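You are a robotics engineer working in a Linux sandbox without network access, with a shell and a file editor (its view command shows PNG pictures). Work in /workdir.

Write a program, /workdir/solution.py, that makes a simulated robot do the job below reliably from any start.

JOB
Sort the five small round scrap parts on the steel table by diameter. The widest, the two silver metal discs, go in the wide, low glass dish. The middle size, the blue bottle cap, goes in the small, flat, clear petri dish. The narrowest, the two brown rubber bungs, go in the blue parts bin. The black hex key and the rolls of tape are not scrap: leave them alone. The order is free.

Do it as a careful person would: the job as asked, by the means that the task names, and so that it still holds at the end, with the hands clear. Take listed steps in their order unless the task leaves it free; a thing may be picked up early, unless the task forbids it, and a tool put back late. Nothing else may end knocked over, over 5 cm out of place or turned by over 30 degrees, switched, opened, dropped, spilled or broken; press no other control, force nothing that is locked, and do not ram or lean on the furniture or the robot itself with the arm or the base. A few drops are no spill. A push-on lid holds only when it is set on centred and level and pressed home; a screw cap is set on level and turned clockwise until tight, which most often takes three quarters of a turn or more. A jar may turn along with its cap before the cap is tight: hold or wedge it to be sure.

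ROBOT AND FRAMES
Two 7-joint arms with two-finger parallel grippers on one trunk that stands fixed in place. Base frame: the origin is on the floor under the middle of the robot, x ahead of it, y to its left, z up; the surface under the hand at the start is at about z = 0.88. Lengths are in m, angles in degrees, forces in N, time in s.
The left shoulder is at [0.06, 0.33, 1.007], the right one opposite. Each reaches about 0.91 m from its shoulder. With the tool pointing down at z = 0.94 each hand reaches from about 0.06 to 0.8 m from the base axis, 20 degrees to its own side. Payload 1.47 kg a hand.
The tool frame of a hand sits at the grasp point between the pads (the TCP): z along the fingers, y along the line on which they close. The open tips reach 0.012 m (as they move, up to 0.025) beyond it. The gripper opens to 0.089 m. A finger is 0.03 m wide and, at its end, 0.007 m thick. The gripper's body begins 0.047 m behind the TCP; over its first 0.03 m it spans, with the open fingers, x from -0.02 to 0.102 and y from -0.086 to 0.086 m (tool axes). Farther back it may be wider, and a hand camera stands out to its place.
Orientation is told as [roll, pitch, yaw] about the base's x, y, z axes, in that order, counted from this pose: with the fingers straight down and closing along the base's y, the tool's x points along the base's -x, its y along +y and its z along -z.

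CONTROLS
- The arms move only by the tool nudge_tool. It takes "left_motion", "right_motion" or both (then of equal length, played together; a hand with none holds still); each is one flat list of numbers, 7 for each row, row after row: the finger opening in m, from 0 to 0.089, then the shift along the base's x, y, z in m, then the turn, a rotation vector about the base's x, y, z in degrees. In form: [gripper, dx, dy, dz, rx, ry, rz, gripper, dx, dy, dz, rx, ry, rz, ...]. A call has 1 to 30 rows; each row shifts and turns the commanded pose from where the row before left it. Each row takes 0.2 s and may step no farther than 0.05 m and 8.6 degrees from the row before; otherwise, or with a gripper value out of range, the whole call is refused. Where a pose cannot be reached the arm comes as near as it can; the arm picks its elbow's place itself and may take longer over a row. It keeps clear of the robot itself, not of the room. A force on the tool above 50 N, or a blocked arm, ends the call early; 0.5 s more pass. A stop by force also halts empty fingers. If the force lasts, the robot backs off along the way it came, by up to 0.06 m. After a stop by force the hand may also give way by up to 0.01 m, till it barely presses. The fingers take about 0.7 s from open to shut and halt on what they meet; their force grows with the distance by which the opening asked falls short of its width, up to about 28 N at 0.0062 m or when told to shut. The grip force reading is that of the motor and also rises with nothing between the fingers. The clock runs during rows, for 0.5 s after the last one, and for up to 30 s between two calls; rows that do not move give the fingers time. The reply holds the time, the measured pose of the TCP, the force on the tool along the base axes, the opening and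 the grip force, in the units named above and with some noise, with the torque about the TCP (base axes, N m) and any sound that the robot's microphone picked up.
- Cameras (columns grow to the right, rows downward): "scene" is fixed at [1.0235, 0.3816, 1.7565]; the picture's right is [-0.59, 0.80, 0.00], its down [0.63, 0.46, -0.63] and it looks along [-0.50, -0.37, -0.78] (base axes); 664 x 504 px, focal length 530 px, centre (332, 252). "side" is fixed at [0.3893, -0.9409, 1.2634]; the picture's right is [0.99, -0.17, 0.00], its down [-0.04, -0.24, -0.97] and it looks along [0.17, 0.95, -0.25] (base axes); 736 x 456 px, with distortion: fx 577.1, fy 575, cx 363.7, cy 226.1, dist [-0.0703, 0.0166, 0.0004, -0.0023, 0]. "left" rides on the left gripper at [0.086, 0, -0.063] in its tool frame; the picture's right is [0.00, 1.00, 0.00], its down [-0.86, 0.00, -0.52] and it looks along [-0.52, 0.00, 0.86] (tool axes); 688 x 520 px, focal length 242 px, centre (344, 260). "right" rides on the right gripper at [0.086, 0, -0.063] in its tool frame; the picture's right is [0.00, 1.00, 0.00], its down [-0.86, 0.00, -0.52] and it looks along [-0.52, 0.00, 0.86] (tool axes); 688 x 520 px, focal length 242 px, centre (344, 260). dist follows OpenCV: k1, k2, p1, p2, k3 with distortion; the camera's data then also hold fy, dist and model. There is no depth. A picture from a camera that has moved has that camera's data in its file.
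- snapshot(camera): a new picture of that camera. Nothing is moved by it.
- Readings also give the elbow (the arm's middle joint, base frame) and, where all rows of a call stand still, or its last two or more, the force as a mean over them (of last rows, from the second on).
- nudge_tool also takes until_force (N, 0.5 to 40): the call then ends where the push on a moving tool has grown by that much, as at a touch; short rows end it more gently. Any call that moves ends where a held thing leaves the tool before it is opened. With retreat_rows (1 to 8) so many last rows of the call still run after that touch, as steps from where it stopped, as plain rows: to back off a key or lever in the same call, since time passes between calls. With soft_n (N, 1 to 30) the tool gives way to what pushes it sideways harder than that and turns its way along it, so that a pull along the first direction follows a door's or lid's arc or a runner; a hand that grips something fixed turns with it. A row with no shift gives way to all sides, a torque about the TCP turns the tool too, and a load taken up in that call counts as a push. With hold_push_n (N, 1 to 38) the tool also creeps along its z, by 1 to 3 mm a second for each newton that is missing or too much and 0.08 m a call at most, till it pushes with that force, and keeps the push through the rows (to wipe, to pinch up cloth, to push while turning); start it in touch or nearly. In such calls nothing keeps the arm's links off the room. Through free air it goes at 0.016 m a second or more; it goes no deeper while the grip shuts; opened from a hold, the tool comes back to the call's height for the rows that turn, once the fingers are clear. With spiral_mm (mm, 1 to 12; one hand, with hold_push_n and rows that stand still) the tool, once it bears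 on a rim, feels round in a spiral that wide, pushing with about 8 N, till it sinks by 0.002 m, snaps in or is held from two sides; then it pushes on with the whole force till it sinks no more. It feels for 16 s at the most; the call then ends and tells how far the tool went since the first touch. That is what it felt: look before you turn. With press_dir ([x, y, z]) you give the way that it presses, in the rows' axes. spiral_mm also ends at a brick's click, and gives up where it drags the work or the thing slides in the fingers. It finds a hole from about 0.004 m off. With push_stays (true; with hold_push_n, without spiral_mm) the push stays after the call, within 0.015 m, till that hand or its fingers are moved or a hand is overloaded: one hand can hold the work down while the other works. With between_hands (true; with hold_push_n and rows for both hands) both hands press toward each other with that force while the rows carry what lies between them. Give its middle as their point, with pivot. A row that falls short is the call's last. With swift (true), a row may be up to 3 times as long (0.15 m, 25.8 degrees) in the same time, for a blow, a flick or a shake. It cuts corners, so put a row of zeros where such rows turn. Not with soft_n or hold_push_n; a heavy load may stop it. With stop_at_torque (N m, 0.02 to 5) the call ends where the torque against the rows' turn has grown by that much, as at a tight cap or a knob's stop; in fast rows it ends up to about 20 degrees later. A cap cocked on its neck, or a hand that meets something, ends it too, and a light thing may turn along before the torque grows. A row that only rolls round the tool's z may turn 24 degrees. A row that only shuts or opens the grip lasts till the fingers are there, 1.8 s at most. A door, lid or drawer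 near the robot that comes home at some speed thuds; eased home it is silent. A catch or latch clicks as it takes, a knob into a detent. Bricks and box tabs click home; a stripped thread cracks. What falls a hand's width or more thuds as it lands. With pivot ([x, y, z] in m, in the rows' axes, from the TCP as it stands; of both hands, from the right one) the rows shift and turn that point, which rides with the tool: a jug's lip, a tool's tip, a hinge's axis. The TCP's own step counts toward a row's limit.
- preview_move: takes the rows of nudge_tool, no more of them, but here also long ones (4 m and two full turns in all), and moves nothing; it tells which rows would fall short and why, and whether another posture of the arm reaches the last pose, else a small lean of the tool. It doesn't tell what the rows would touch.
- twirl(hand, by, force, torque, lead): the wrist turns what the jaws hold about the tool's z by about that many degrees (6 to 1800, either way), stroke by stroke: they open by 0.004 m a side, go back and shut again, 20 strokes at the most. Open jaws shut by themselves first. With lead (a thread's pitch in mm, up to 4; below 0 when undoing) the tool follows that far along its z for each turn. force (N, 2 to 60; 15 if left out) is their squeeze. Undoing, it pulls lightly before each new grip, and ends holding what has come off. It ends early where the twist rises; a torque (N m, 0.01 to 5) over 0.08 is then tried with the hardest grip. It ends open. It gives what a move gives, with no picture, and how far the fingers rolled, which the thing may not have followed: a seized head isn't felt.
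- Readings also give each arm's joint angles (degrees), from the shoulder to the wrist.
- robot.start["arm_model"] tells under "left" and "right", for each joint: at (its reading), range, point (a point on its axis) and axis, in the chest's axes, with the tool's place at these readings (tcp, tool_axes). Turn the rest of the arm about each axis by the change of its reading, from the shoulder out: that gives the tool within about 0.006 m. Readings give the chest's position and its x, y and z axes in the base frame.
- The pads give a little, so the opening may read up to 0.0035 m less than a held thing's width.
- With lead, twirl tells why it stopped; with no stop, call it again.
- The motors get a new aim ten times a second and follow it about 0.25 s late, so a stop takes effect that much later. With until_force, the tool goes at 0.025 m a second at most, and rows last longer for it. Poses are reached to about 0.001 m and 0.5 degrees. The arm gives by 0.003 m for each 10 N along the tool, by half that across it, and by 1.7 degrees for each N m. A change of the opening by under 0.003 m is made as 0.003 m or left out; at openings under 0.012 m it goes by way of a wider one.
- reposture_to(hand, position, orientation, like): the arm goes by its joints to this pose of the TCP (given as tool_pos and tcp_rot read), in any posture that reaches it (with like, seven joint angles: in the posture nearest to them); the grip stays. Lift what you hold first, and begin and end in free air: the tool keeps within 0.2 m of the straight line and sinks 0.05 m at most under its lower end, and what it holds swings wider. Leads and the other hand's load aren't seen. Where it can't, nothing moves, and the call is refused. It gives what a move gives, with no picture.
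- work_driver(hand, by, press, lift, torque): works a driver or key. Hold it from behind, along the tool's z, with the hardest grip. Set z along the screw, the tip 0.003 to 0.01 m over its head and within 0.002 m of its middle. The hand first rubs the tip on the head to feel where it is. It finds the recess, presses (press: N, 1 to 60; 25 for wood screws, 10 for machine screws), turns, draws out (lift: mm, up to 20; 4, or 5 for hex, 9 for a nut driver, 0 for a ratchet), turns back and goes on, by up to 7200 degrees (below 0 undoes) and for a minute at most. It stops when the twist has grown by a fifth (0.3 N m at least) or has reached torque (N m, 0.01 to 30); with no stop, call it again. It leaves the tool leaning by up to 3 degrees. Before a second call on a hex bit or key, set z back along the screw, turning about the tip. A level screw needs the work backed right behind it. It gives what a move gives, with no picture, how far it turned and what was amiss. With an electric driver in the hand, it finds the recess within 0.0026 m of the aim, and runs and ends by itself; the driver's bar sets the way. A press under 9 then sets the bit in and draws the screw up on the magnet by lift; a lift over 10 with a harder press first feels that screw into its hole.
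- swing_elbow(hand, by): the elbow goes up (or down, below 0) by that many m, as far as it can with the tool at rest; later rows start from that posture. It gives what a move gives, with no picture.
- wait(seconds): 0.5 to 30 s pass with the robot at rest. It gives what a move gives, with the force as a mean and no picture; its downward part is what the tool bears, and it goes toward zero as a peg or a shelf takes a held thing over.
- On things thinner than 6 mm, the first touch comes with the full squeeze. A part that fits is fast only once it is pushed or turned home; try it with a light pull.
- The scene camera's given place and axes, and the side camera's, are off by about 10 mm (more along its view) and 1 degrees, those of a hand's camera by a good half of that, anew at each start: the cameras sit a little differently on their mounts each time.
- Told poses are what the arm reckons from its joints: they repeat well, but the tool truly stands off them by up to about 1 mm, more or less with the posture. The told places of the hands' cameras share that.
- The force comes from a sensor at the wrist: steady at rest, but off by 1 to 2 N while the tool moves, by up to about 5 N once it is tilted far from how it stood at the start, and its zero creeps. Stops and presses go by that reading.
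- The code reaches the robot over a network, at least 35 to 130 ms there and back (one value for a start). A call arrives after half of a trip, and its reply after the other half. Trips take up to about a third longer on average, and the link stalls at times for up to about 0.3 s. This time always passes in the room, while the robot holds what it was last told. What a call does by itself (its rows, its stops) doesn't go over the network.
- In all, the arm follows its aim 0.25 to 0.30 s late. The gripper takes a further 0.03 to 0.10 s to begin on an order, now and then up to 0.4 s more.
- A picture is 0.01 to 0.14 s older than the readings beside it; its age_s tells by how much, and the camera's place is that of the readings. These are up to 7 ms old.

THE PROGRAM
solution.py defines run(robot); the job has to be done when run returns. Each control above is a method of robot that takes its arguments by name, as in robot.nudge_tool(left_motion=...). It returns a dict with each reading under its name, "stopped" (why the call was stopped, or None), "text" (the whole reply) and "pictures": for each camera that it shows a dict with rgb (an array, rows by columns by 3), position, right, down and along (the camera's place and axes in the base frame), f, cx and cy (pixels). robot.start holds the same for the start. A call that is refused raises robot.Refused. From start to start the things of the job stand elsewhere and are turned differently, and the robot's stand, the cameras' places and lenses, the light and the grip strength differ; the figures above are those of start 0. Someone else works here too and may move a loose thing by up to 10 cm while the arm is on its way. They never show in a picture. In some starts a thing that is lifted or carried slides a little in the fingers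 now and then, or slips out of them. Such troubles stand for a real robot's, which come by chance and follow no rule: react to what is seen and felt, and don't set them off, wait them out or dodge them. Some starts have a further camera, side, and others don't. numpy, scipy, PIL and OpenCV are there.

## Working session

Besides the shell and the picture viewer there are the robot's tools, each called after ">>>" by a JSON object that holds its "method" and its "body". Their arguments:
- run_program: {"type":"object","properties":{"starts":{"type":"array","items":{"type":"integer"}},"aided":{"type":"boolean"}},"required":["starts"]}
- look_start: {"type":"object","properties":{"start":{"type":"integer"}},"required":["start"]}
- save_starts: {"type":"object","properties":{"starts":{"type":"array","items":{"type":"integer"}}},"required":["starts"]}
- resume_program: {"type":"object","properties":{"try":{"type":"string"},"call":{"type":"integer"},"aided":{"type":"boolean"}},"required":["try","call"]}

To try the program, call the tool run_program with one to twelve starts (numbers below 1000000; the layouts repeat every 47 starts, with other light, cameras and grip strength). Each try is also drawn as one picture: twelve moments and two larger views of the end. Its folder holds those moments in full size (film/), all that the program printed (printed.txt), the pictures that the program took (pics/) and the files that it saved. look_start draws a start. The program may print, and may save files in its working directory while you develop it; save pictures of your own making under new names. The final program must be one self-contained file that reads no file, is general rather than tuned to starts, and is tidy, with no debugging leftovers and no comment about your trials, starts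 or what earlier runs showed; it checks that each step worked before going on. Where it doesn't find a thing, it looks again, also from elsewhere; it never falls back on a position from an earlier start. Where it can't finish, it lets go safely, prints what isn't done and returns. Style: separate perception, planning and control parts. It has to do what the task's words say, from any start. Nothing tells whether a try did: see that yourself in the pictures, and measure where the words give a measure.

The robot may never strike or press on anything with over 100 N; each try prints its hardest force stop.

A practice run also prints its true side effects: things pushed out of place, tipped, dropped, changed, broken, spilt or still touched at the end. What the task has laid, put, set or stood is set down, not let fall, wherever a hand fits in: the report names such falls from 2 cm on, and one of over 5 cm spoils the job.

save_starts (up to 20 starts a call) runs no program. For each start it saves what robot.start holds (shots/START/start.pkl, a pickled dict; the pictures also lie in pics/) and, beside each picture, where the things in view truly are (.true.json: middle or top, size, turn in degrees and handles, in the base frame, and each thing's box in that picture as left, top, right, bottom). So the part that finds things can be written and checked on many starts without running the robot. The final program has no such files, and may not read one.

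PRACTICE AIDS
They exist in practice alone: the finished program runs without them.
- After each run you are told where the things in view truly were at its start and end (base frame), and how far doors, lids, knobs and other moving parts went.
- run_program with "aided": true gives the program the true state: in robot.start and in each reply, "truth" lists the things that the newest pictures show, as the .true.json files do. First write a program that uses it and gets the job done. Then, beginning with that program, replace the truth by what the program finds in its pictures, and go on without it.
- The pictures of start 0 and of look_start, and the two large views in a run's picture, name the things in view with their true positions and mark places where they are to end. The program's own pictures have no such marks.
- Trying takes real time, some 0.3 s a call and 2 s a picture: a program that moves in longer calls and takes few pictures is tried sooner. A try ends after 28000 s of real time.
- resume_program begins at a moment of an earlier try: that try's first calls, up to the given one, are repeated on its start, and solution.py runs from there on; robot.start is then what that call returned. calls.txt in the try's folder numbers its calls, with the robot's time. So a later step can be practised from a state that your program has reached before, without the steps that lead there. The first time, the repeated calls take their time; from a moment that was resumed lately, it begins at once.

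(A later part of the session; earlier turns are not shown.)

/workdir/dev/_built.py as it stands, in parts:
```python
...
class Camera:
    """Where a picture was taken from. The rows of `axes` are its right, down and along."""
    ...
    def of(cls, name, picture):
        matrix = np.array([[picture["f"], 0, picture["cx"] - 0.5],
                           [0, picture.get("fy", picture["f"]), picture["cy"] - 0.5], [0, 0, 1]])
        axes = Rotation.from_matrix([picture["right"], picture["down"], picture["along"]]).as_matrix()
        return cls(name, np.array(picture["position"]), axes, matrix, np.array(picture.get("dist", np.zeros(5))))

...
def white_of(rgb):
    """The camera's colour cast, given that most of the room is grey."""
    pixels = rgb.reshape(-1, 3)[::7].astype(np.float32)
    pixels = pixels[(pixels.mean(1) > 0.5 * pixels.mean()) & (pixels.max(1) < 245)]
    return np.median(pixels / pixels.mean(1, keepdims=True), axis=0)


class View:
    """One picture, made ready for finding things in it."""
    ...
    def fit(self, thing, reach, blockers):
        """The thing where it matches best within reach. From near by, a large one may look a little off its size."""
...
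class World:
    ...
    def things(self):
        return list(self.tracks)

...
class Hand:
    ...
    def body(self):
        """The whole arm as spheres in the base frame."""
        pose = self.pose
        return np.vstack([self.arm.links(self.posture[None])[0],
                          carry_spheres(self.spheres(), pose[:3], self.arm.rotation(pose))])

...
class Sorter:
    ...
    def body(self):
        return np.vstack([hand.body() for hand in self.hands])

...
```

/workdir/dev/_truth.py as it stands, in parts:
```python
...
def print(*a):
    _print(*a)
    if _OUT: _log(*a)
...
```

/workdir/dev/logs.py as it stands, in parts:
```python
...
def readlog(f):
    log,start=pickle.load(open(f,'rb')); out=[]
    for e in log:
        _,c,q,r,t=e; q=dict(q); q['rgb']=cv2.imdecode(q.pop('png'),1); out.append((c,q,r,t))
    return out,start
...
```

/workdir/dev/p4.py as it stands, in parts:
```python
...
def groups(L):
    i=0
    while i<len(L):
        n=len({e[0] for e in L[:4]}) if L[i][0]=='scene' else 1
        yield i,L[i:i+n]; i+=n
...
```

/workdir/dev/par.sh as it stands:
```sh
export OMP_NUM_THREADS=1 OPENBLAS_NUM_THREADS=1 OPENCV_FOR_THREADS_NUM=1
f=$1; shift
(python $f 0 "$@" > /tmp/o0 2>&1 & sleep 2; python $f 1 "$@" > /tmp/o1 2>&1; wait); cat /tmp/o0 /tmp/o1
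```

>>> {"method": "run_program", "body": {"starts": [109,125,60,64,70,51,69,77,79,53,71,112], "aided": true}}

```text
start 109: the program ran to its end; ended at 228 s after 119 calls; force stops 0; side effects: none; picture: runs/015_start109/film.png
truly, at the start (base frame, m): blank flange middle [0.67, -0.3, 0.89], turned -90.0 degrees; crystallising dish middle [0.475, -0.27, 0.922], turned -90.0 degrees; blank flange middle [0.666, -0.421, 0.89], turned -7.0 degrees; cap middle [0.31, -0.38, 0.893], turned -90.0 degrees; petri dish middle [0.184, -0.587, 0.887], turned 51.0 degrees; rubber bung middle [0.435, -0.626, 0.895], turned 25.0 degrees; parts bin middle [0.66, -0.587, 0.942], turned -108.0 degrees; rubber bung middle [0.035, -0.739, 0.895], turned -151.0 degrees; lab wipes box middle [0.667, -0.054, 1.051], turned -101.0 degrees
truly, at the end (base frame, m): blank flange middle [0.441, -0.251, 0.894], turned -78.0 degrees; crystallising dish middle [0.475, -0.27, 0.922], turned -90.0 degrees; blank flange middle [0.486, -0.303, 0.894], turned -78.0 degrees; cap middle [0.185, -0.586, 0.897], turned -140.0 degrees; petri dish middle [0.184, -0.587, 0.887], turned 51.0 degrees; rubber bung middle [0.612, -0.598, 0.899], turned -8.0 degrees; parts bin middle [0.66, -0.587, 0.942], turned -108.0 degrees; rubber bung middle [0.654, -0.559, 0.899], turned 38.0 degrees
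truly, parts that move: grey spray bottle trigger turns from 0 (shut) to 20 (open) degrees: -0 at the start, -0 to -0 on the way, -0 at the end; yellow spray bottle trigger turns from 0 (shut) to 20 (open) degrees: -0 at the start, -0 to -0 on the way, -0 at the end
Trouble: the fingers closed to 0 mm on the disc.
All five parts are sorted.
calls 119 t 228 cpu 39 take 6 recover 1 swing 2

start 125: the program ran to its end; ended at 215 s after 112 calls; force stops 0; side effects: none; picture: runs/015_start125/film.png
truly, at the start (base frame, m): blank flange middle [0.62, -0.3, 0.89], turned -90.0 degrees; crystallising dish middle [0.432, -0.277, 0.922], turned -83.0 degrees; blank flange middle [0.62, -0.396, 0.89], turned 44.0 degrees; cap middle [0.26, -0.38, 0.893], turned -90.0 degrees; petri dish middle [0.407, -0.542, 0.887], turned 131.0 degrees; rubber bung middle [0.189, -0.431, 0.895], turned -80.0 degrees; parts bin middle [0.664, -0.62, 0.942], turned -40.0 degrees; rubber bung middle [0.128, -0.686, 0.895], turned 173.0 degrees; lab wipes box middle [0.617, -0.054, 1.051], turned -101.0 degrees; masking tape roll middle [0.265, -0.725, 0.904], turned -90.0 degrees
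truly, at the end (base frame, m): blank flange middle [0.401, -0.265, 0.894], turned -78.0 degrees; crystallising dish middle [0.432, -0.277, 0.922], turned -83.0 degrees; blank flange middle [0.452, -0.311, 0.894], turned -14.0 degrees; cap middle [0.407, -0.54, 0.897], turned -108.0 degrees; petri dish middle [0.408, -0.542, 0.887], turned 131.0 degrees; rubber bung middle [0.659, -0.671, 0.899], turned -58.0 degrees; parts bin middle [0.664, -0.62, 0.942], turned -40.0 degrees; rubber bung middle [0.656, -0.598, 0.899], turned 30.0 degrees; lab wipes box middle [0.617, -0.054, 1.051], turned -101.0 degrees
truly, parts that move: grey spray bottle trigger turns from 0 (shut) to 20 (open) degrees: -0 at the start, -0 to -0 on the way, -0 at the end; yellow spray bottle trigger turns from 0 (shut) to 20 (open) degrees: -0 at the start, -0 to -0 on the way, -0 at the end
All five parts are sorted.
calls 112 t 215 cpu 36 take 5 swing 3

start 60: the program ran to its end; ended at 206 s after 105 calls; force stops 0; side effects: none; picture: runs/015_start60/film.png
truly, at the start (base frame, m): blank flange middle [0.686, 0.262, 0.89], turned -45.0 degrees; crystallising dish middle [0.48, 0.176, 0.922], turned -139.0 degrees; blank flange middle [0.897, 0.116, 0.89], turned 180.0 degrees; cap middle [0.488, -0.049, 0.893], turned -45.0 degrees; petri dish middle [0.507, -0.163, 0.887], turned -119.0 degrees; rubber bung middle [0.654, 0.076, 0.895], turned -86.0 degrees; parts bin middle [0.735, -0.041, 0.942], turned -38.0 degrees; rubber bung middle [0.525, -0.289, 0.895], turned 162.0 degrees; lab wipes box middle [0.51, 0.433, 1.051], turned -56.0 degrees
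truly, at the end (base frame, m): blank flange middle [0.485, 0.212, 0.894], turned -113.0 degrees; crystallising dish middle [0.48, 0.176, 0.922], turned -139.0 degrees; blank flange middle [0.517, 0.148, 0.894], turned 155.0 degrees; cap middle [0.509, -0.164, 0.897], turned -59.0 degrees; petri dish middle [0.508, -0.163, 0.887], turned -119.0 degrees; rubber bung middle [0.717, -0.029, 0.899], turned 22.0 degrees; parts bin middle [0.736, -0.041, 0.942], turned -38.0 degrees; rubber bung middle [0.761, -0.056, 0.899], turned 109.0 degrees; lab wipes box middle [0.51, 0.433, 1.051], turned -56.0 degrees; grey spray bottle trigger middle [0.588, 0.584, 1.135], turned to -0.0 degrees (shut 0.0, open 20.0)
truly, parts that move: grey spray bottle trigger turns from 0 (shut) to 20 (open) degrees: -0 at the start, -0 to -0 on the way, -0 at the end; yellow spray bottle trigger turns from 0 (shut) to 20 (open) degrees: -0 at the start, -0 to -0 on the way, -0 at the end
All five parts are sorted.
calls 105 t 205 cpu 35 take 5 swing 2

start 64: the program ran to its end; ended at 334 s after 180 calls; force stops 0; side effects: none; picture: runs/015_start64/film.png
truly, at the start (base frame, m): blank flange middle [0.721, 0.227, 0.89], turned -45.0 degrees; crystallising dish middle [0.562, 0.109, 0.922], turned -45.0 degrees; blank flange middle [0.735, 0.099, 0.89], turned -45.0 degrees; cap middle [0.523, -0.085, 0.893], turned -45.0 degrees; petri dish middle [0.632, -0.146, 0.887], turned -151.0 degrees; rubber bung middle [0.469, -0.053, 0.895], turned -57.0 degrees; parts bin middle [0.875, -0.013, 0.942], turned -147.0 degrees; rubber bung middle [0.838, -0.251, 0.895], turned -175.0 degrees
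truly, at the end (base frame, m): blank flange middle [0.574, 0.145, 0.894], turned -62.0 degrees; crystallising dish middle [0.562, 0.109, 0.922], turned -45.0 degrees; blank flange middle [0.575, 0.076, 0.894], turned -73.0 degrees; cap middle [0.634, -0.147, 0.897], turned -38.0 degrees; petri dish middle [0.632, -0.147, 0.887], turned -151.0 degrees; rubber bung middle [0.847, -0.033, 0.899], turned -118.0 degrees; parts bin middle [0.874, -0.012, 0.942], turned -146.0 degrees; rubber bung middle [0.894, 0.014, 0.899], turned -169.0 degrees; lab wipes box middle [0.545, 0.398, 1.051], turned -56.0 degrees; grey spray bottle trigger middle [0.623, 0.549, 1.135], turned to -0.0 degrees (shut 0.0, open 20.0)
truly, parts that move: grey spray bottle trigger turns from 0 (shut) to 20 (open) degrees: -0 at the start, -0 to -0 on the way, -0 at the end
Trouble: the fingers closed to 0 mm on the disc.
Trouble: the left arm has no free way there.
All five parts are sorted.
calls 180 t 334 cpu 72 take 7 slide_bin 2 look_closely 2 recover 2 swing 2

start 70: the program ran to its end; ended at 257 s after 129 calls; force stops 0; side effects: none; picture: runs/015_start70/film.png
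truly, at the start (base frame, m): blank flange middle [0.65, 0.227, 0.89], turned -45.0 degrees; crystallising dish middle [0.491, 0.109, 0.922], turned -45.0 degrees; blank flange middle [0.678, 0.026, 0.89], turned -64.0 degrees; cap middle [0.453, -0.085, 0.893], turned -45.0 degrees; petri dish middle [0.492, -0.249, 0.887], turned -116.0 degrees; rubber bung middle [0.619, -0.186, 0.895], turned -133.0 degrees; parts bin middle [0.868, -0.051, 0.942], turned -145.0 degrees; rubber bung middle [0.533, -0.421, 0.895], turned 55.0 degrees; lab wipes box middle [0.474, 0.398, 1.051], turned -56.0 degrees
truly, at the end (base frame, m): blank flange middle [0.494, 0.149, 0.894], turned -99.0 degrees; crystallising dish middle [0.491, 0.109, 0.922], turned -45.0 degrees; blank flange middle [0.505, 0.076, 0.894], turned -68.0 degrees; cap middle [0.494, -0.25, 0.897], turned -52.0 degrees; petri dish middle [0.491, -0.25, 0.887], turned -116.0 degrees; rubber bung middle [0.851, -0.063, 0.899], turned 154.0 degrees; parts bin middle [0.867, -0.045, 0.942], turned -144.0 degrees; rubber bung middle [0.897, -0.036, 0.899], turned 57.0 degrees; grey spray bottle trigger middle [0.552, 0.549, 1.135], turned to -0.0 degrees (shut 0.0, open 20.0); lab wipes box middle [0.474, 0.398, 1.051], turned -56.0 degrees
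truly, parts that move: grey spray bottle trigger turns from 0 (shut) to 20 (open) degrees: -0 at the start, -0 to -0 on the way, -0 at the end; yellow spray bottle trigger turns from 0 (shut) to 20 (open) degrees: -0 at the start, -0 to -0 on the way, -0 at the end
All five parts are sorted.
calls 129 t 256 cpu 47 take 5 slide_bin 2 swing 1

start 51: the program ran to its end; ended at 225 s after 115 calls; force stops 0; side effects: none; picture: runs/015_start51/film.png
truly, at the start (base frame, m): blank flange middle [0.65, 0.297, 0.89], turned -45.0 degrees; crystallising dish middle [0.491, 0.18, 0.922], turned -45.0 degrees; blank flange middle [0.665, 0.17, 0.89], turned -45.0 degrees; cap middle [0.453, -0.014, 0.893], turned -45.0 degrees; petri dish middle [0.482, -0.116, 0.887], turned 34.0 degrees; rubber bung middle [0.556, 0.045, 0.895], turned -24.0 degrees; parts bin middle [0.835, 0.025, 0.942], turned -10.0 degrees; rubber bung middle [0.628, -0.169, 0.895], turned -38.0 degrees; lab wipes box middle [0.474, 0.469, 1.051], turned -56.0 degrees
truly, at the end (base frame, m): blank flange middle [0.479, 0.222, 0.894], turned -95.0 degrees; crystallising dish middle [0.491, 0.18, 0.922], turned -45.0 degrees; blank flange middle [0.514, 0.162, 0.894], turned -51.0 degrees; cap middle [0.483, -0.116, 0.897], turned -58.0 degrees; petri dish middle [0.483, -0.115, 0.887], turned 33.0 degrees; parts bin middle [0.823, 0.013, 0.942], turned -39.0 degrees; rubber bung middle [0.825, -0.03, 0.899], turned -17.0 degrees; lab wipes box middle [0.474, 0.469, 1.051], turned -56.0 degrees; grey spray bottle trigger middle [0.552, 0.62, 1.135], turned to -0.0 degrees (shut 0.0, open 20.0)
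truly, parts that move: grey spray bottle trigger turns from 0 (shut) to 20 (open) degrees: -0 at the start, -0 to -0 on the way, -0 at the end
Trouble: the left arm has no free way there.
All five parts are sorted.
calls 115 t 225 cpu 53 take 5 slide_bin 2 recover 1

start 69: the program ran to its end; ended at 255 s after 127 calls; force stops 0; side effects: none; picture: runs/015_start69/film.png
truly, at the start (base frame, m): blank flange middle [0.651, 0.368, 0.89], turned -45.0 degrees; crystallising dish middle [0.446, 0.251, 0.922], turned 138.0 degrees; blank flange middle [0.709, 0.054, 0.89], turned 147.0 degrees; cap middle [0.453, 0.057, 0.893], turned -45.0 degrees; petri dish middle [0.512, -0.137, 0.887], turned 0.0 degrees; rubber bung middle [0.436, -0.033, 0.895], turned 158.0 degrees; parts bin middle [0.928, 0.144, 0.942], turned -78.0 degrees; rubber bung middle [0.525, -0.364, 0.895], turned -37.0 degrees
truly, at the end (base frame, m): blank flange middle [0.421, 0.278, 0.894], turned -68.0 degrees; crystallising dish middle [0.446, 0.251, 0.922], turned 138.0 degrees; blank flange middle [0.455, 0.212, 0.894], turned 112.0 degrees; cap middle [0.512, -0.138, 0.897], turned -56.0 degrees; petri dish middle [0.512, -0.138, 0.887], turned 0.0 degrees; parts bin middle [0.916, 0.06, 0.942], turned -77.0 degrees; rubber bung middle [0.902, 0.048, 0.899], turned -33.0 degrees; yellow spray bottle trigger middle [0.673, -0.576, 1.185], turned to -0.0 degrees (shut 0.0, open 20.0); lab wipes box middle [0.475, 0.539, 1.051], turned -56.0 degrees
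truly, parts that move: yellow spray bottle trigger turns from 0 (shut) to 20 (open) degrees: -0 at the start, -0 to -0 on the way, -0 at the end; grey spray bottle trigger turns from 0 (shut) to 20 (open) degrees: -0 at the start, -0 to -0 on the way, -0 at the end
All five parts are sorted.
calls 127 t 255 cpu 53 take 5 slide_bin 2 look_closely 1 swing 1

start 77: the program ran to its end; ended at 212 s after 110 calls; force stops 0; side effects: none; picture: runs/015_start77/film.png
truly, at the start (base frame, m): blank flange middle [0.65, 0.227, 0.89], turned -45.0 degrees; crystallising dish middle [0.439, 0.138, 0.922], turned -124.0 degrees; blank flange middle [0.685, 0.121, 0.89], turned 58.0 degrees; cap middle [0.453, -0.085, 0.893], turned -45.0 degrees; petri dish middle [0.487, -0.288, 0.887], turned 169.0 degrees; rubber bung middle [0.593, 0.053, 0.895], turned -80.0 degrees; parts bin middle [0.829, -0.073, 0.942], turned -105.0 degrees; rubber bung middle [0.617, -0.255, 0.895], turned -75.0 degrees; lab wipes box middle [0.474, 0.398, 1.051], turned -56.0 degrees; grey spray bottle trigger middle [0.552, 0.549, 1.135], turned to -0.0 degrees (shut 0.0, open 20.0)
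truly, at the end (base frame, m): blank flange middle [0.435, 0.18, 0.894], turned -116.0 degrees; crystallising dish middle [0.439, 0.138, 0.922], turned -124.0 degrees; blank flange middle [0.46, 0.114, 0.894], turned 46.0 degrees; cap middle [0.486, -0.288, 0.897], turned -39.0 degrees; petri dish middle [0.487, -0.289, 0.887], turned 169.0 degrees; rubber bung middle [0.851, -0.041, 0.899], turned -68.0 degrees; parts bin middle [0.828, -0.073, 0.942], turned -105.0 degrees; rubber bung middle [0.821, -0.076, 0.899], turned -61.0 degrees; grey spray bottle trigger middle [0.552, 0.549, 1.135], turned to -0.0 degrees (shut 0.0, open 20.0); lab wipes box middle [0.474, 0.398, 1.051], turned -56.0 degrees
truly, parts that move: grey spray bottle trigger turns from 0 (shut) to 20 (open) degrees: -0 at the start, -0 to -0 on the way, -0 at the end
All five parts are sorted.
calls 110 t 211 cpu 34 take 5 swing 4

start 79: the program ran to its end; ended at 416 s after 208 calls; force stops 0; side effects: none; picture: runs/015_start79/film.png
truly, at the start (base frame, m): blank flange middle [0.65, 0.227, 0.89], turned -45.0 degrees; crystallising dish middle [0.491, 0.109, 0.922], turned -45.0 degrees; blank flange middle [0.734, 0.142, 0.89], turned -157.0 degrees; cap middle [0.453, -0.085, 0.893], turned -45.0 degrees; petri dish middle [0.482, -0.199, 0.887], turned 106.0 degrees; rubber bung middle [0.371, 0.036, 0.895], turned 28.0 degrees; parts bin middle [0.859, -0.046, 0.942], turned 16.0 degrees; rubber bung middle [0.743, -0.176, 0.895], turned 103.0 degrees; lab wipes box middle [0.474, 0.398, 1.051], turned -56.0 degrees
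truly, at the end (base frame, m): blank flange middle [0.484, 0.153, 0.894], turned -91.0 degrees; crystallising dish middle [0.491, 0.109, 0.922], turned -45.0 degrees; blank flange middle [0.523, 0.096, 0.894], turned -162.0 degrees; cap middle [0.484, -0.199, 0.897], turned -61.0 degrees; petri dish middle [0.483, -0.199, 0.887], turned 106.0 degrees; rubber bung middle [0.882, -0.094, 0.899], turned 10.0 degrees; parts bin middle [0.842, -0.042, 0.942], turned 9.0 degrees; rubber bung middle [0.842, -0.058, 0.899], turned -13.0 degrees; grey spray bottle trigger middle [0.552, 0.549, 1.135], turned to -0.0 degrees (shut 0.0, open 20.0); lab wipes box middle [0.474, 0.398, 1.051], turned -56.0 degrees
truly, parts that move: grey spray bottle trigger turns from 0 (shut) to 20 (open) degrees: -0 at the start, -0 to -0 on the way, -0 at the end
Trouble: the disc slipped out of the fingers.
Trouble: the right arm has no free way there.
All five parts are sorted.
calls 208 t 416 cpu 100 take 6 slide_bin 5 look_closely 1 recover 2 swing 10

start 53: the program ran to its end; ended at 326 s after 165 calls; force stops 0; side effects: none; picture: runs/015_start53/film.png
truly, at the start (base frame, m): blank flange middle [0.65, 0.227, 0.89], turned -45.0 degrees; crystallising dish middle [0.43, 0.122, 0.922], turned -140.0 degrees; blank flange middle [0.832, 0.249, 0.89], turned 161.0 degrees; cap middle [0.453, -0.085, 0.893], turned -45.0 degrees; petri dish middle [0.678, -0.128, 0.887], turned 120.0 degrees; rubber bung middle [0.565, -0.027, 0.895], turned 157.0 degrees; parts bin middle [0.891, -0.029, 0.942], turned 142.0 degrees; rubber bung middle [0.6, -0.427, 0.895], turned 81.0 degrees; lab wipes box middle [0.474, 0.398, 1.051], turned -56.0 degrees
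truly, at the end (base frame, m): blank flange middle [0.438, 0.162, 0.894], turned -108.0 degrees; crystallising dish middle [0.43, 0.122, 0.922], turned -140.0 degrees; blank flange middle [0.445, 0.089, 0.894], turned 58.0 degrees; cap middle [0.678, -0.126, 0.897], turned -81.0 degrees; petri dish middle [0.678, -0.128, 0.887], turned 120.0 degrees; rubber bung middle [0.904, 0.018, 0.899], turned -141.0 degrees; parts bin middle [0.89, -0.029, 0.942], turned 142.0 degrees; rubber bung middle [0.951, 0.035, 0.901], turned -89.0 degrees; grey spray bottle trigger middle [0.552, 0.549, 1.135], turned to -0.0 degrees (shut 0.0, open 20.0); lab wipes box middle [0.474, 0.398, 1.051], turned -56.0 degrees
truly, parts that move: grey spray bottle trigger turns from 0 (shut) to 20 (open) degrees: -0 at the start, -0 to -0 on the way, -0 at the end; yellow spray bottle trigger turns from 0 (shut) to 20 (open) degrees: -0 at the start, -0 to -0 on the way, -0 at the end
Trouble: the bung slipped out of the fingers.
Trouble: the bung doesn't show where it was set down.
All five parts are sorted.
calls 165 t 326 cpu 69 take 6 slide_bin 2 look_closely 1 recover 2 swing 4

start 71: the program ran to its end; ended at 202 s after 102 calls; force stops 0; side effects: none; picture: runs/015_start71/film.png
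truly, at the start (base frame, m): blank flange middle [0.615, 0.262, 0.89], turned -45.0 degrees; crystallising dish middle [0.456, 0.145, 0.922], turned -45.0 degrees; blank flange middle [0.703, 0.167, 0.89], turned 22.0 degrees; cap middle [0.417, -0.049, 0.893], turned -45.0 degrees; petri dish middle [0.594, -0.186, 0.887], turned -135.0 degrees; rubber bung middle [0.617, 0.004, 0.895], turned 118.0 degrees; parts bin middle [0.827, -0.054, 0.942], turned -22.0 degrees; rubber bung middle [0.547, -0.468, 0.895], turned -15.0 degrees; lab wipes box middle [0.439, 0.433, 1.051], turned -56.0 degrees
truly, at the end (base frame, m): blank flange middle [0.429, 0.177, 0.894], turned -52.0 degrees; crystallising dish middle [0.456, 0.145, 0.922], turned -45.0 degrees; blank flange middle [0.45, 0.112, 0.894], turned -37.0 degrees; cap middle [0.595, -0.187, 0.897], turned -37.0 degrees; petri dish middle [0.595, -0.187, 0.887], turned -135.0 degrees; rubber bung middle [0.885, -0.026, 0.899], turned 79.0 degrees; parts bin middle [0.827, -0.054, 0.942], turned -22.0 degrees; rubber bung middle [0.821, -0.078, 0.899], turned 140.0 degrees; grey spray bottle trigger middle [0.517, 0.585, 1.135], turned to -0.0 degrees (shut 0.0, open 20.0); lab wipes box middle [0.439, 0.433, 1.051], turned -56.0 degrees
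truly, parts that move: grey spray bottle trigger turns from 0 (shut) to 20 (open) degrees: -0 at the start, -0 to -0 on the way, -0 at the end; yellow spray bottle trigger turns from 0 (shut) to 20 (open) degrees: -0 at the start, -0 to -0 on the way, -0 at the end
All five parts are sorted.
calls 102 t 201 cpu 36 take 5 swing 3

start 112: the program ran to its end; ended at 206 s after 111 calls; force stops 0; side effects: none; picture: runs/015_start112/film.png
truly, at the start (base frame, m): blank flange middle [0.35, 0.67, 0.89], turned 0.0 degrees; crystallising dish middle [0.32, 0.475, 0.922], turned 0.0 degrees; blank flange middle [0.533, 0.512, 0.89], turned -128.0 degrees; cap middle [0.43, 0.31, 0.893], turned 0.0 degrees; petri dish middle [0.611, 0.27, 0.887], turned -129.0 degrees; rubber bung middle [0.347, 0.314, 0.895], turned -124.0 degrees; parts bin middle [0.698, 0.522, 0.942], turned 0.0 degrees; rubber bung middle [0.864, 0.102, 0.895], turned -123.0 degrees
truly, at the end (base frame, m): blank flange middle [0.301, 0.448, 0.894], turned -24.0 degrees; crystallising dish middle [0.32, 0.475, 0.922], turned 0.0 degrees; blank flange middle [0.325, 0.517, 0.894], turned -102.0 degrees; cap middle [0.613, 0.271, 0.897], turned -3.0 degrees; petri dish middle [0.611, 0.27, 0.887], turned -129.0 degrees; rubber bung middle [0.727, 0.484, 0.899], turned -163.0 degrees; parts bin middle [0.698, 0.522, 0.942], turned 1.0 degrees; rubber bung middle [0.712, 0.559, 0.899], turned -88.0 degrees
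truly, parts that move: grey spray bottle trigger turns from 0 (shut) to 20 (open) degrees: -0 at the start, -0 to -0 on the way, -0 at the end; yellow spray bottle trigger turns from 0 (shut) to 20 (open) degrees: -0 at the start, -0 to -0 on the way, -0 at the end
Trouble: the left arm has no free way there.
All five parts are sorted.
calls 111 t 206 cpu 49 take 6 recover 1 swing 3
```

```bash
cd /workdir/runs; for s in 51 69 79; do echo == $s; awk '/^sort bung/{p=1} p' 015_start$s/trace.txt | grep -v -E "^  #.*(snap|repos)|^search|^swing" | sed -E 's/\*?(disc|cap|petri|dish)\([^)]*\) ?//g' | grep -v "^  #" | cut -c1-170; done
```

```text
== 51
sort bung(0.627,-0.169) cpu 20
best_transfer bung(0.627,-0.169) bin(0.833,0.023,350,0) cpu 20
  -> ('right', np.float64(12.7), 25, 0)
draw_bin_closer bin(0.833,0.023,350,0) cpu 22
slide_bin left bin(0.833,0.023,350,0) [-0.074  0.019] 0.754 cpu 24
  seen *bung(0.627,-0.169) bung(0.557,0.044) *bin(0.887,0.016,169,0)
Trouble: the left arm has no free way there.
recover cpu 25
  seen *bung(0.627,-0.169) bung(0.557,0.044) *bin(0.887,0.016,169,0)
survey cpu 25
  seen *bung(0.627,-0.169) *bung(0.556,0.045) *bin(0.886,0.016,169,0)
sort bung(0.627,-0.169) cpu 29
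best_transfer bung(0.627,-0.169) bin(0.886,0.016,169,0) cpu 29
  -> ('left', np.float64(24.0), 64, 16)
draw_bin_closer bin(0.886,0.016,169,0) cpu 31
slide_bin right bin(0.886,0.016,169,0) [-0.121 -0.013] -0.614 cpu 33
  seen bung(0.627,-0.169) bung(0.556,0.045) *bin(0.886,0.016,169,0)
enter goal c1.4 d0 [ 0.839 -0.089  1.001] [-28.  42.   0.] cpu 34
  seen *bung(0.627,-0.169) *bung(0.557,0.045) *bin(0.823,0.012,321,0)
sort bung(0.557,0.045) cpu 40
best_transfer bung(0.557,0.045) bin(0.823,0.012,321,0) cpu 40
  -> ('right', np.float64(8.8), 19, -5)
take right bung(0.557,0.045) -0.09 cpu 42
  seen bung(0.627,-0.169) *bung(0.556,0.045) bin(0.823,0.012,321,0)
enter goal c0.5 d0 [0.556 0.045 0.915] [-66.   0.   0.] cpu 43
  seen *bung(0.627,-0.169) *bin(0.822,0.012,321,0)
set_down right goal c4.8 d1 [ 0.836 -0.013  0.925] [-47.  24.  34.] 0.884 cpu 44
enter goal c4.8 d1 [ 0.836 -0.013  0.925] [-47.  24.  34.] cpu 44
  seen *bung(0.627,-0.169) *bin(0.822,0.013,321,0) *bung(0.856,0.005)
sort bung(0.627,-0.169) cpu 45
best_transfer bung(0.627,-0.169) bin(0.822,0.013,321,0) cpu 45
  -> ('right', np.float64(6.6), 4, -4)
take right bung(0.627,-0.169) -0.071 cpu 47
  seen *bung(0.628,-0.169) bin(0.822,0.013,321,0) bung(0.856,0.005)
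enter goal c0.2 d0 [ 0.628 -0.169  0.915] [-40.   0.   0.] cpu 48
  seen *bin(0.822,0.013,321,0) *bung(0.855,0.004)
set_down right goal c7.4 d16 [ 0.808 -0.034  0.941] [-32.  24.  17.] 0.884 cpu 49
enter goal c7.4 d16 [ 0.808 -0.034  0.941] [-32.  24.  17.] cpu 49
  seen *bin(0.823,0.013,321,0) *bung(0.856,0.004) *bung(0.824,-0.029)
survey cpu 49
  seen *bin(0.823,0.012,321,0) bung(0.856,0.004) *bung(0.824,-0.030)
All five parts are sorted.
calls 115 t 225 cpu 53 take 5 slide_bin 2 recover 1
== 69
sort bung(0.523,-0.366) cpu 21
best_transfer bung(0.523,-0.366) bin(0.925,0.143,282,0) cpu 21
  -> ('left', np.float64(11.0), 25, 37)
draw_bin_closer bin(0.925,0.143,282,0) cpu 22
slide_bin left bin(0.925,0.143,282,0) [-0.107  0.016] -0.065 cpu 25
  seen bung(0.523,-0.366) bung(0.435,-0.033) bin(0.925,0.143,282,0) 
look_closely [0.925 0.143] left cpu 26
  seen bung(0.523,-0.366) bung(0.435,-0.033) *bin(0.916,0.058,282,0)
  seen bung(0.523,-0.366) bung(0.435,-0.033) *bin(0.916,0.058,282,0)
enter goal c0.7 d0 [0.837 0.115 1.002] [28. 39.  0.] cpu 27
  seen *bung(0.524,-0.367) *bung(0.435,-0.034) *bin(0.810,0.071,279,0)
sort bung(0.524,-0.367) cpu 33
best_transfer bung(0.524,-0.367) bin(0.810,0.071,279,0) cpu 33
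  -> ('left', np.float64(2.1), 0, 37)
take left bung(0.524,-0.367) 0.651 cpu 35
  seen *bung(0.525,-0.366) bung(0.435,-0.034) bin(0.810,0.071,279,0)
enter goal c1.4 d0 [ 0.522 -0.362  0.92 ] [ 6. 37.  0.] cpu 36
  seen *bung(0.435,-0.033) *bin(0.809,0.071,279,0)
set_down left goal c0.5 d0 [0.793 0.052 0.929] [-28.  21.  12.] 0.884 cpu 37
enter goal c0.5 d0 [0.793 0.052 0.929] [-28.  21.  12.] cpu 37
  seen *bung(0.435,-0.034) *bin(0.809,0.071,279,0) *bung(0.795,0.061)
sort bung(0.435,-0.034) cpu 37
best_transfer bung(0.435,-0.034) bin(0.809,0.071,279,0) cpu 37
  -> ('right', np.float64(8.6), 15, 0)
take right bung(0.435,-0.034) 0.0 cpu 40
  seen *bung(0.435,-0.034) bin(0.809,0.071,279,0) bung(0.795,0.061)
enter goal c0.1 d0 [ 0.435 -0.034  0.915] [13.  0.  0.] cpu 41
  seen *bin(0.808,0.071,279,0) *bung(0.794,0.060)
set_down right goal c5.7 d3 [0.803 0.101 0.926] [ 55.  27. -34.] 0.884 cpu 42
enter goal c5.7 d3 [0.803 0.101 0.926] [ 55.  27. -34.] cpu 42
  seen *bin(0.808,0.071,279,0) bung(0.794,0.060) *bung(0.824,0.113)
put_bin_back cpu 42
slide_bin right bin(0.808,0.071,279,0) [ 0.109 -0.013] 0.064 cpu 43
  seen *bin(0.808,0.071,279,0) *bung(0.794,0.060) *bung(0.825,0.114)
enter goal c1.5 d0 [ 0.742 -0.013  0.998] [-16.  51.   0.] cpu 44
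  seen *bin(0.914,0.058,283,0) *bung(0.901,0.046) *bung(0.929,0.102)
survey cpu 49
  seen *bin(0.914,0.058,283,0) *bung(0.901,0.046) bung(0.929,0.102)
All five parts are sorted.
calls 127 t 255 cpu 53 take 5 slide_bin 2 look_closely 1 swing 1
== 79
sort bung(0.370,0.037) cpu 27
best_transfer bung(0.370,0.037) bin(0.859,-0.046,16,0) cpu 27
  -> ('right', np.float64(18.0), 50, 0)
draw_bin_closer bin(0.859,-0.046,16,0) cpu 29
slide_bin right bin(0.859,-0.046,16,0) [-0.088  0.032] 0.824 cpu 32
  seen bung(0.370,0.037) *bung(0.741,-0.176) *bin(0.856,-0.043,196,0)
Trouble: the right arm has no free way there.
recover cpu 34
  seen bung(0.370,0.037) *bung(0.741,-0.175) *bin(0.856,-0.043,196,0)
survey cpu 34
  seen *bung(0.370,0.037) *bung(0.741,-0.176) *bin(0.858,-0.046,196,0)
sort bung(0.370,0.037) cpu 38
best_transfer bung(0.370,0.037) bin(0.858,-0.046,196,0) cpu 38
  -> ('left', np.float64(15.6), 33, 0)
draw_bin_closer bin(0.858,-0.046,196,0) cpu 40
slide_bin right bin(0.858,-0.046,196,0) [-0.118  0.025] 0.725 cpu 44
  seen bung(0.370,0.037) *bung(0.741,-0.175) bin(0.858,-0.046,196,0)
look_closely [ 0.858 -0.046] right cpu 45
  seen bung(0.370,0.037) bung(0.741,-0.175) *bin(0.857,-0.045,196,0)
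  seen bung(0.370,0.037) *bung(0.741,-0.175) bin(0.857,-0.045,196,0)
enter goal c1.4 d0 [ 0.862 -0.16   1.   ] [ 4. 46.  0.] cpu 48
  seen *bung(0.371,0.037) *bung(0.741,-0.175) *bin(0.838,-0.048,9,0)
sort bung(0.741,-0.175) cpu 51
best_transfer bung(0.741,-0.175) bin(0.838,-0.048,9,0) cpu 51
  -> ('right', np.float64(15.4), 46, 7)
draw_bin_closer bin(0.838,-0.048,9,0) cpu 53
slide_bin right bin(0.838,-0.048,9,0) [-0.069  0.043] 0.864 cpu 56
  seen bung(0.371,0.037) *bung(0.741,-0.175) *bin(0.837,-0.043,188,0)
  seen bung(0.371,0.037) *bung(0.741,-0.175) *bin(0.837,-0.044,188,0)
enter goal c3.9 d0 [ 0.823 -0.159  0.997] [-4. 56.  0.] cpu 58
  seen *bung(0.371,0.037) *bung(0.741,-0.176) *bin(0.842,-0.037,9,0)
sort bung(0.741,-0.176) cpu 64
best_transfer bung(0.741,-0.176) bin(0.842,-0.037,9,0) cpu 64
  -> ('right', np.float64(14.8), 41, 5)
draw_bin_closer bin(0.842,-0.037,9,0) cpu 66
slide_bin right bin(0.842,-0.037,9,0) [-0.068  0.03 ] 0.863 cpu 69
  seen bung(0.371,0.037) *bung(0.741,-0.175) *bin(0.842,-0.037,9,0)
enter goal c1.5 d0 [0.797 0.069 1.   ] [-19.  46.   0.] cpu 71
  seen *bung(0.370,0.037) *bung(0.741,-0.176) *bin(0.776,-0.010,58,0)
sort bung(0.370,0.037) cpu 75
best_transfer bung(0.370,0.037) bin(0.776,-0.010,58,0) cpu 75
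  -> ('left', np.float64(2.2), 0, 0)
take left bung(0.370,0.037) 0.0 cpu 78
  seen *bung(0.370,0.036) bung(0.741,-0.176) bin(0.776,-0.010,58,0)
enter goal c0.3 d0 [0.37  0.036 0.915] [63.  0.  0.] cpu 80
  seen bung(0.741,-0.176) *bin(0.777,-0.010,58,0)
set_down left goal c4.7 d6 [ 0.816 -0.007  0.931] [ 71.  12. -34.] 0.884 cpu 82
enter goal c4.7 d6 [ 0.816 -0.007  0.931] [ 71.  12. -34.] cpu 82
  seen bung(0.741,-0.176) *bin(0.777,-0.010,58,0) *bung(0.838,-0.015)
sort bung(0.741,-0.176) cpu 82
best_transfer bung(0.741,-0.176) bin(0.777,-0.010,58,0) cpu 82
  -> ('left', np.float64(3.3), 0, 41)
take left bung(0.741,-0.176) 0.724 cpu 84
  seen *bung(0.742,-0.175) bin(0.777,-0.010,58,0) bung(0.838,-0.015)
enter goal c2.1 d0 [ 0.737 -0.173  0.919] [12. 42.  0.] cpu 85
  seen *bin(0.777,-0.010,58,0) *bung(0.839,-0.015)
set_down left goal c1.6 d0 [ 0.773 -0.028  0.93 ] [-71.  18.  23.] 0.884 cpu 86
enter goal c1.6 d0 [ 0.773 -0.028  0.93 ] [-71.  18.  23.] cpu 86
  seen *bin(0.778,-0.010,58,0) *bung(0.839,-0.015) *bung(0.788,-0.019)
put_bin_back cpu 86
slide_bin right bin(0.778,-0.010,58,0) [ 0.064 -0.027] -0.841 cpu 87
  seen *bin(0.777,-0.011,58,0) *bung(0.837,-0.014) *bung(0.787,-0.019)
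enter goal c1.6 d0 [0.668 0.026 0.999] [27. 49.  0.] cpu 89
  seen *bin(0.842,-0.043,9,0) *bung(0.880,-0.093) *bung(0.842,-0.058)
survey cpu 95
  seen *bin(0.841,-0.043,9,0) bung(0.880,-0.093) *bung(0.841,-0.058)
All five parts are sorted.
calls 208 t 416 cpu 100 take 6 slide_bin 5 look_closely 1 recover 2 swing 10
```

View /workdir/runs/015_start51/film.png

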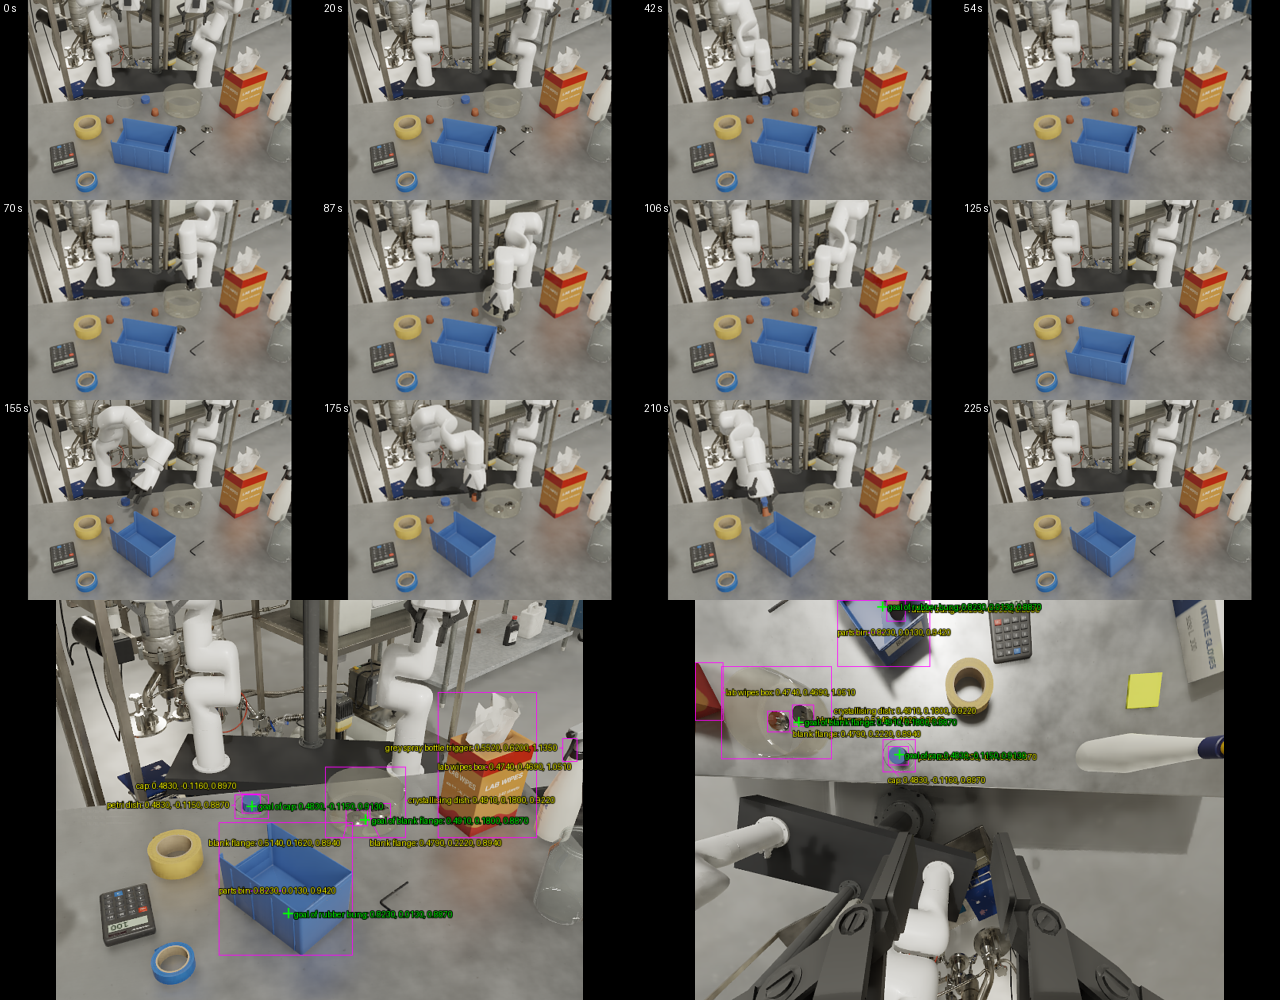

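```bash
cd /workdir/dev; grep -h -A3 "^enter" ../runs/01[1-5]*/trace.txt | grep -E "n1 g0.000" | awk '{for(i=1;i<=NF;i++) if($i=="gap") print $(i+1)}' | awk '$1<0.012' | sort -n | uniq -c | tr '\n' ';'; echo; grep -A12 "^enter goal c1.4 d0 \[ 0.862" ../runs/015_start79/trace.txt | cut -c1-200; cat > t6.py <<'E'
from p4 import *
import glob
fs=sorted(glob.glob('/workdir/runs/01[45]_*/log.pkl'))
for j,f in enumerate(fs):
    if j%2!=int(sys.argv[1]): continue
    L,st=readlog(f); W={}; out=[]
    for i,G in groups(L):
        r=G[-1][2]; T=[t for e in G for t in e[3]]; b=[t for t in things(T) if t.kind=='bin']
        if not b: continue
        o=[]
        for e in G:
            W.setdefault(e[0],S.white_of(e[1]['rgb']))
            v=S.View(S.Camera.of(e[0],e[1]),e[1]['rgb'],W[e[0]],body(st,r,T))
            a,c=(v.fit(S.replace(b[0],yaw=b[0].yaw+k),.035 if e[0] not in S.SIDES else .015,[]) for k in (0,np.pi))
            if max(a.weight,c.weight)>.1: o.append('%s%+d'%(e[0][:2] if len(G)>1 else '',round(100*min(a.weight,c.weight)*(a.match-c.match))))
        if o: out.append(('[%s]' if len(G)>1 else '%s')%' '.join(o))
    print(f.split('/')[-2],*out,flush=True)
E
sh par.sh t6.py
```

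```text
     10 0.0;      2 0.003;      4 0.0031;     28 0.0032;      2 0.0033;
enter goal c1.4 d0 [ 0.862 -0.16   1.   ] [ 4. 46.  0.] cpu 48
  #99 nudge r n5 g0.040 F t203 [0.8621, -0.1598, 0.9999] [10, 45, 2, 68, 6, 22, -9] gap 0.04 F [-0.8, 0.6, 0.7]  
  #100 nudge r n1 g0.000 t204 [0.8615, -0.1596, 1.0005] [11, 45, 2, 68, 6, 21, -9] gap 0.0 F [-0.7, 0.4, 0.6]  
  #101 nudge r n12 g0.000 F t208 [0.8194, -0.1043, 1.001] [-8, 51, 34, 59, 12, 43, -57] gap 0.0 F [0.7, 0.2, 3.3]  
  #102 nudge r n1 g0.040 t209 [0.819, -0.1039, 0.9997] [-8, 51, 34, 60, 12, 43, -57] gap 0.04 F [-0.4, 1.2, 0.9]  
  #103 nudge r n2 g0.040 t210 [0.8196, -0.1031, 1.0148] [-8, 51, 33, 57, 12, 45, -56] gap 0.04 F [-0.5, 1.0, 0.5]  
  #104 nudge r n3 g0.040 t212 [0.8053, -0.1262, 1.0505] [-12, 45, 34, 61, 14, 48, -57] gap 0.04 F [-0.3, 1.1, 0.8]  
  #105 snap scene pic 32
  #106 snap right pic 33
  #107 snap left pic 34
  #108 snap side pic 35
  seen *bung(0.371,0.037) *petri(0.483,-0.198) *bung(0.741,-0.175) *dish(0.491,0.111) *cap(0.483,-0.198) *disc(0.483,0.153) *disc(0.522,0.097) *bin(0.838,-0.048,9,0)
sort bung(0.741,-0.175) cpu 51
014_start10 [sc+17 ri+16 le+3 si+1] [sc+17 ri+19 le+0 si+1] +62 +33 [sc+17 ri+4 le+9 si+1] +24 +30 +61 +74 [sc+16 ri+4 le+9 si+0]
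014_start12 [sc+24 ri+14 le+8 si+9] [sc+24 ri+12 si+5] +2 +45 [sc+21 ri+37 si+1] +59 +51 +49 +32 +42 [sc+16 ri+55 si+5] [sc+24 ri+13 si+6]
014_start14 [sc+8 ri+11 le+9 si+5] [sc+8 le+7 si+5] +7 +0 +0 -7 [sc+6 ri+2 le+15 si+4] +34 +36 +56 +47 -16 [sc+8 le-2 si+4] [sc+8 si+4]
014_start65 [sc+11 ri+5 le+3 si+10] [sc+13 le+13 si+10] +1 +0 -2 +52 +47 +59 +52 [sc+12 le+13 si+9]
014_start7 [sc+10 ri+13 le+14 si+20] [sc+10 si+20] +40 [sc+13 ri+42 si+7] +52 +39 +52 +52 +28 +44 +23 [sc+11 ri+19 si+17] [sc+10 si+19]
015_start109 [sc+9 ri+0 le+12 si+19] [sc+10 ri+29 si+19] [sc+9 ri+29 si+19] +1 +46 +39 +52 +53 [sc+9 ri+28 si+18]
015_start125 [sc+8 ri+11 le-2 si+13] [sc+9 ri+19 si+12] +60 +52 +60 +55 [sc+8 ri+19 si+12]
015_start53 [sc+19 ri+18 le+9 si+19] [sc+19 ri+24 si+19] +38 [sc+10 ri+46 le+11 si+17] [sc+14 ri+7 le+12 si+16] +58 +48 +38 +42 +33 +34 [sc+16 ri+7 le+12 si+15] +64 [sc+12 ri+55 le+9 si+10] [sc+15 ri+24 le+13 si+19]
015_start64 [sc+23 ri+9 le+8 si+13] [sc+23 si+13] [sc+24 le+12 si+14] [sc+23 le+12 si+13] +49 +71 +35 [sc+18 le+34 si+14] +3 +41 +46 +51 +40 +35 +24 +36 [sc+23 le+28 si+16] [sc+24 si+14]
015_start70 [sc+10 ri+9 le+6 si+10] [sc+10 si+10] -45 [sc+7 le+2 si+7] +45 +31 +46 +43 +0 [sc+9 le-44 si+6] [sc+8 si+10]
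015_start77 [sc+12 ri+7 le+1 si+16] [sc+12 ri+5 si+17] +0 +37 +30 +28 +29 [sc+14 ri+9 le+12 si+17]
014_start11 [sc+15 ri+9 le+6 si+3] [sc+15 ri+4 le+23 si+5] -2 +39 +40 +54 -20 +49 -10 [sc+19 ri-24 le+2 si+4] +41 +33 +59 [sc+12 ri+8 le+55 si+2] [sc+14 ri+3 si+4]
014_start13 [sc+27 ri+14 le+4 si+16] [sc+28 ri+29 le+6 si+15] [sc+28 ri+29 le+6 si+15] [sc+27 ri+30 le+6 si+15] +51 +49 +1 +45 +44 +3 +3 [sc+28 ri+30 le+5 si+15] +2 +3 [sc+27 ri+30 le+6 si+14] +3 +3 [sc+28 ri+29 le+6 si+15] [sc+27 ri+29 le+5 si+15]
014_start49 [sc+27 ri-2 le+0 si+15] [sc+26 ri+2 si+15] +2 +3 [sc+27 ri+2 le+14 si+15] +0 +59 +54 +61 +32 [sc+27 ri+3 si+15]
014_start66 [sc+16 ri+3 le+5 si+8] [sc+16 ri+15 le+24 si+9] +4 +0 +0 +59 +50 -12 -11 [sc+16 ri+15 le+24 si+7]
014_start8 [sc+13 ri+3 le+15 si+17] [sc+13 si+17] +37 [sc+10 le+43 si+10] +28 -6 [sc+13 le+29 si+10] +23 +45 +33 [sc+13 le+35 si+14] [sc+14 le+9 si+17]
015_start112 [sc+21 ri+8 le+2 si+3] [sc+21 le+17 si+3] -3 +51 +41 +42 [sc+21 le+11 si+3] +52 +54 [sc+21 le+12 si+3]
015_start51 [sc+10 ri+12 le+1 si+17] [sc+10 ri+1 le+6 si+17] -56 -55 [sc+10 si+11] +44 [sc+18 ri+32 si+14] +56 +58 +13 +22 [sc+20 ri+1 si+13]
015_start60 [sc+22 ri+17 le+7 si+19] [sc+23 ri+4 le+0 si+18] +56 +46 +5 +53 +43 [sc+20 ri+3 le+4 si+18]
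015_start69 [sc+1 ri+1 le+12 si+4] [sc+1 si+3] +0 +41 +36 +50 [sc+3 ri+0 le+47 si-4] +25 +23 +55 +50 -13 [sc+3 ri-17 si+5] [sc+3 si+2]
015_start71 [sc+14 ri+14 le+6 si-3] [sc+14 ri+2 si-3] +0 +0 +27 +27 +33 +43 [sc+15 ri+2 le+11 si-3]
015_start79 [sc+17 ri+5 le+15 si+9] [sc+18 si+9] [sc+17 le+24 si+9] -80 -78 [sc+19 le+24 si+9] +63 +60 +63 [sc+14 ri-8 le+17 si+1] -47 +52 [sc+15 ri+53 le+19] +17 [sc+20 ri+9 le+20 si+5] +47 +54 +0 +45 +42 -71 [sc+14 ri-6 le+9 si+8] [sc+17 ri+11 le+24 si+9]
```

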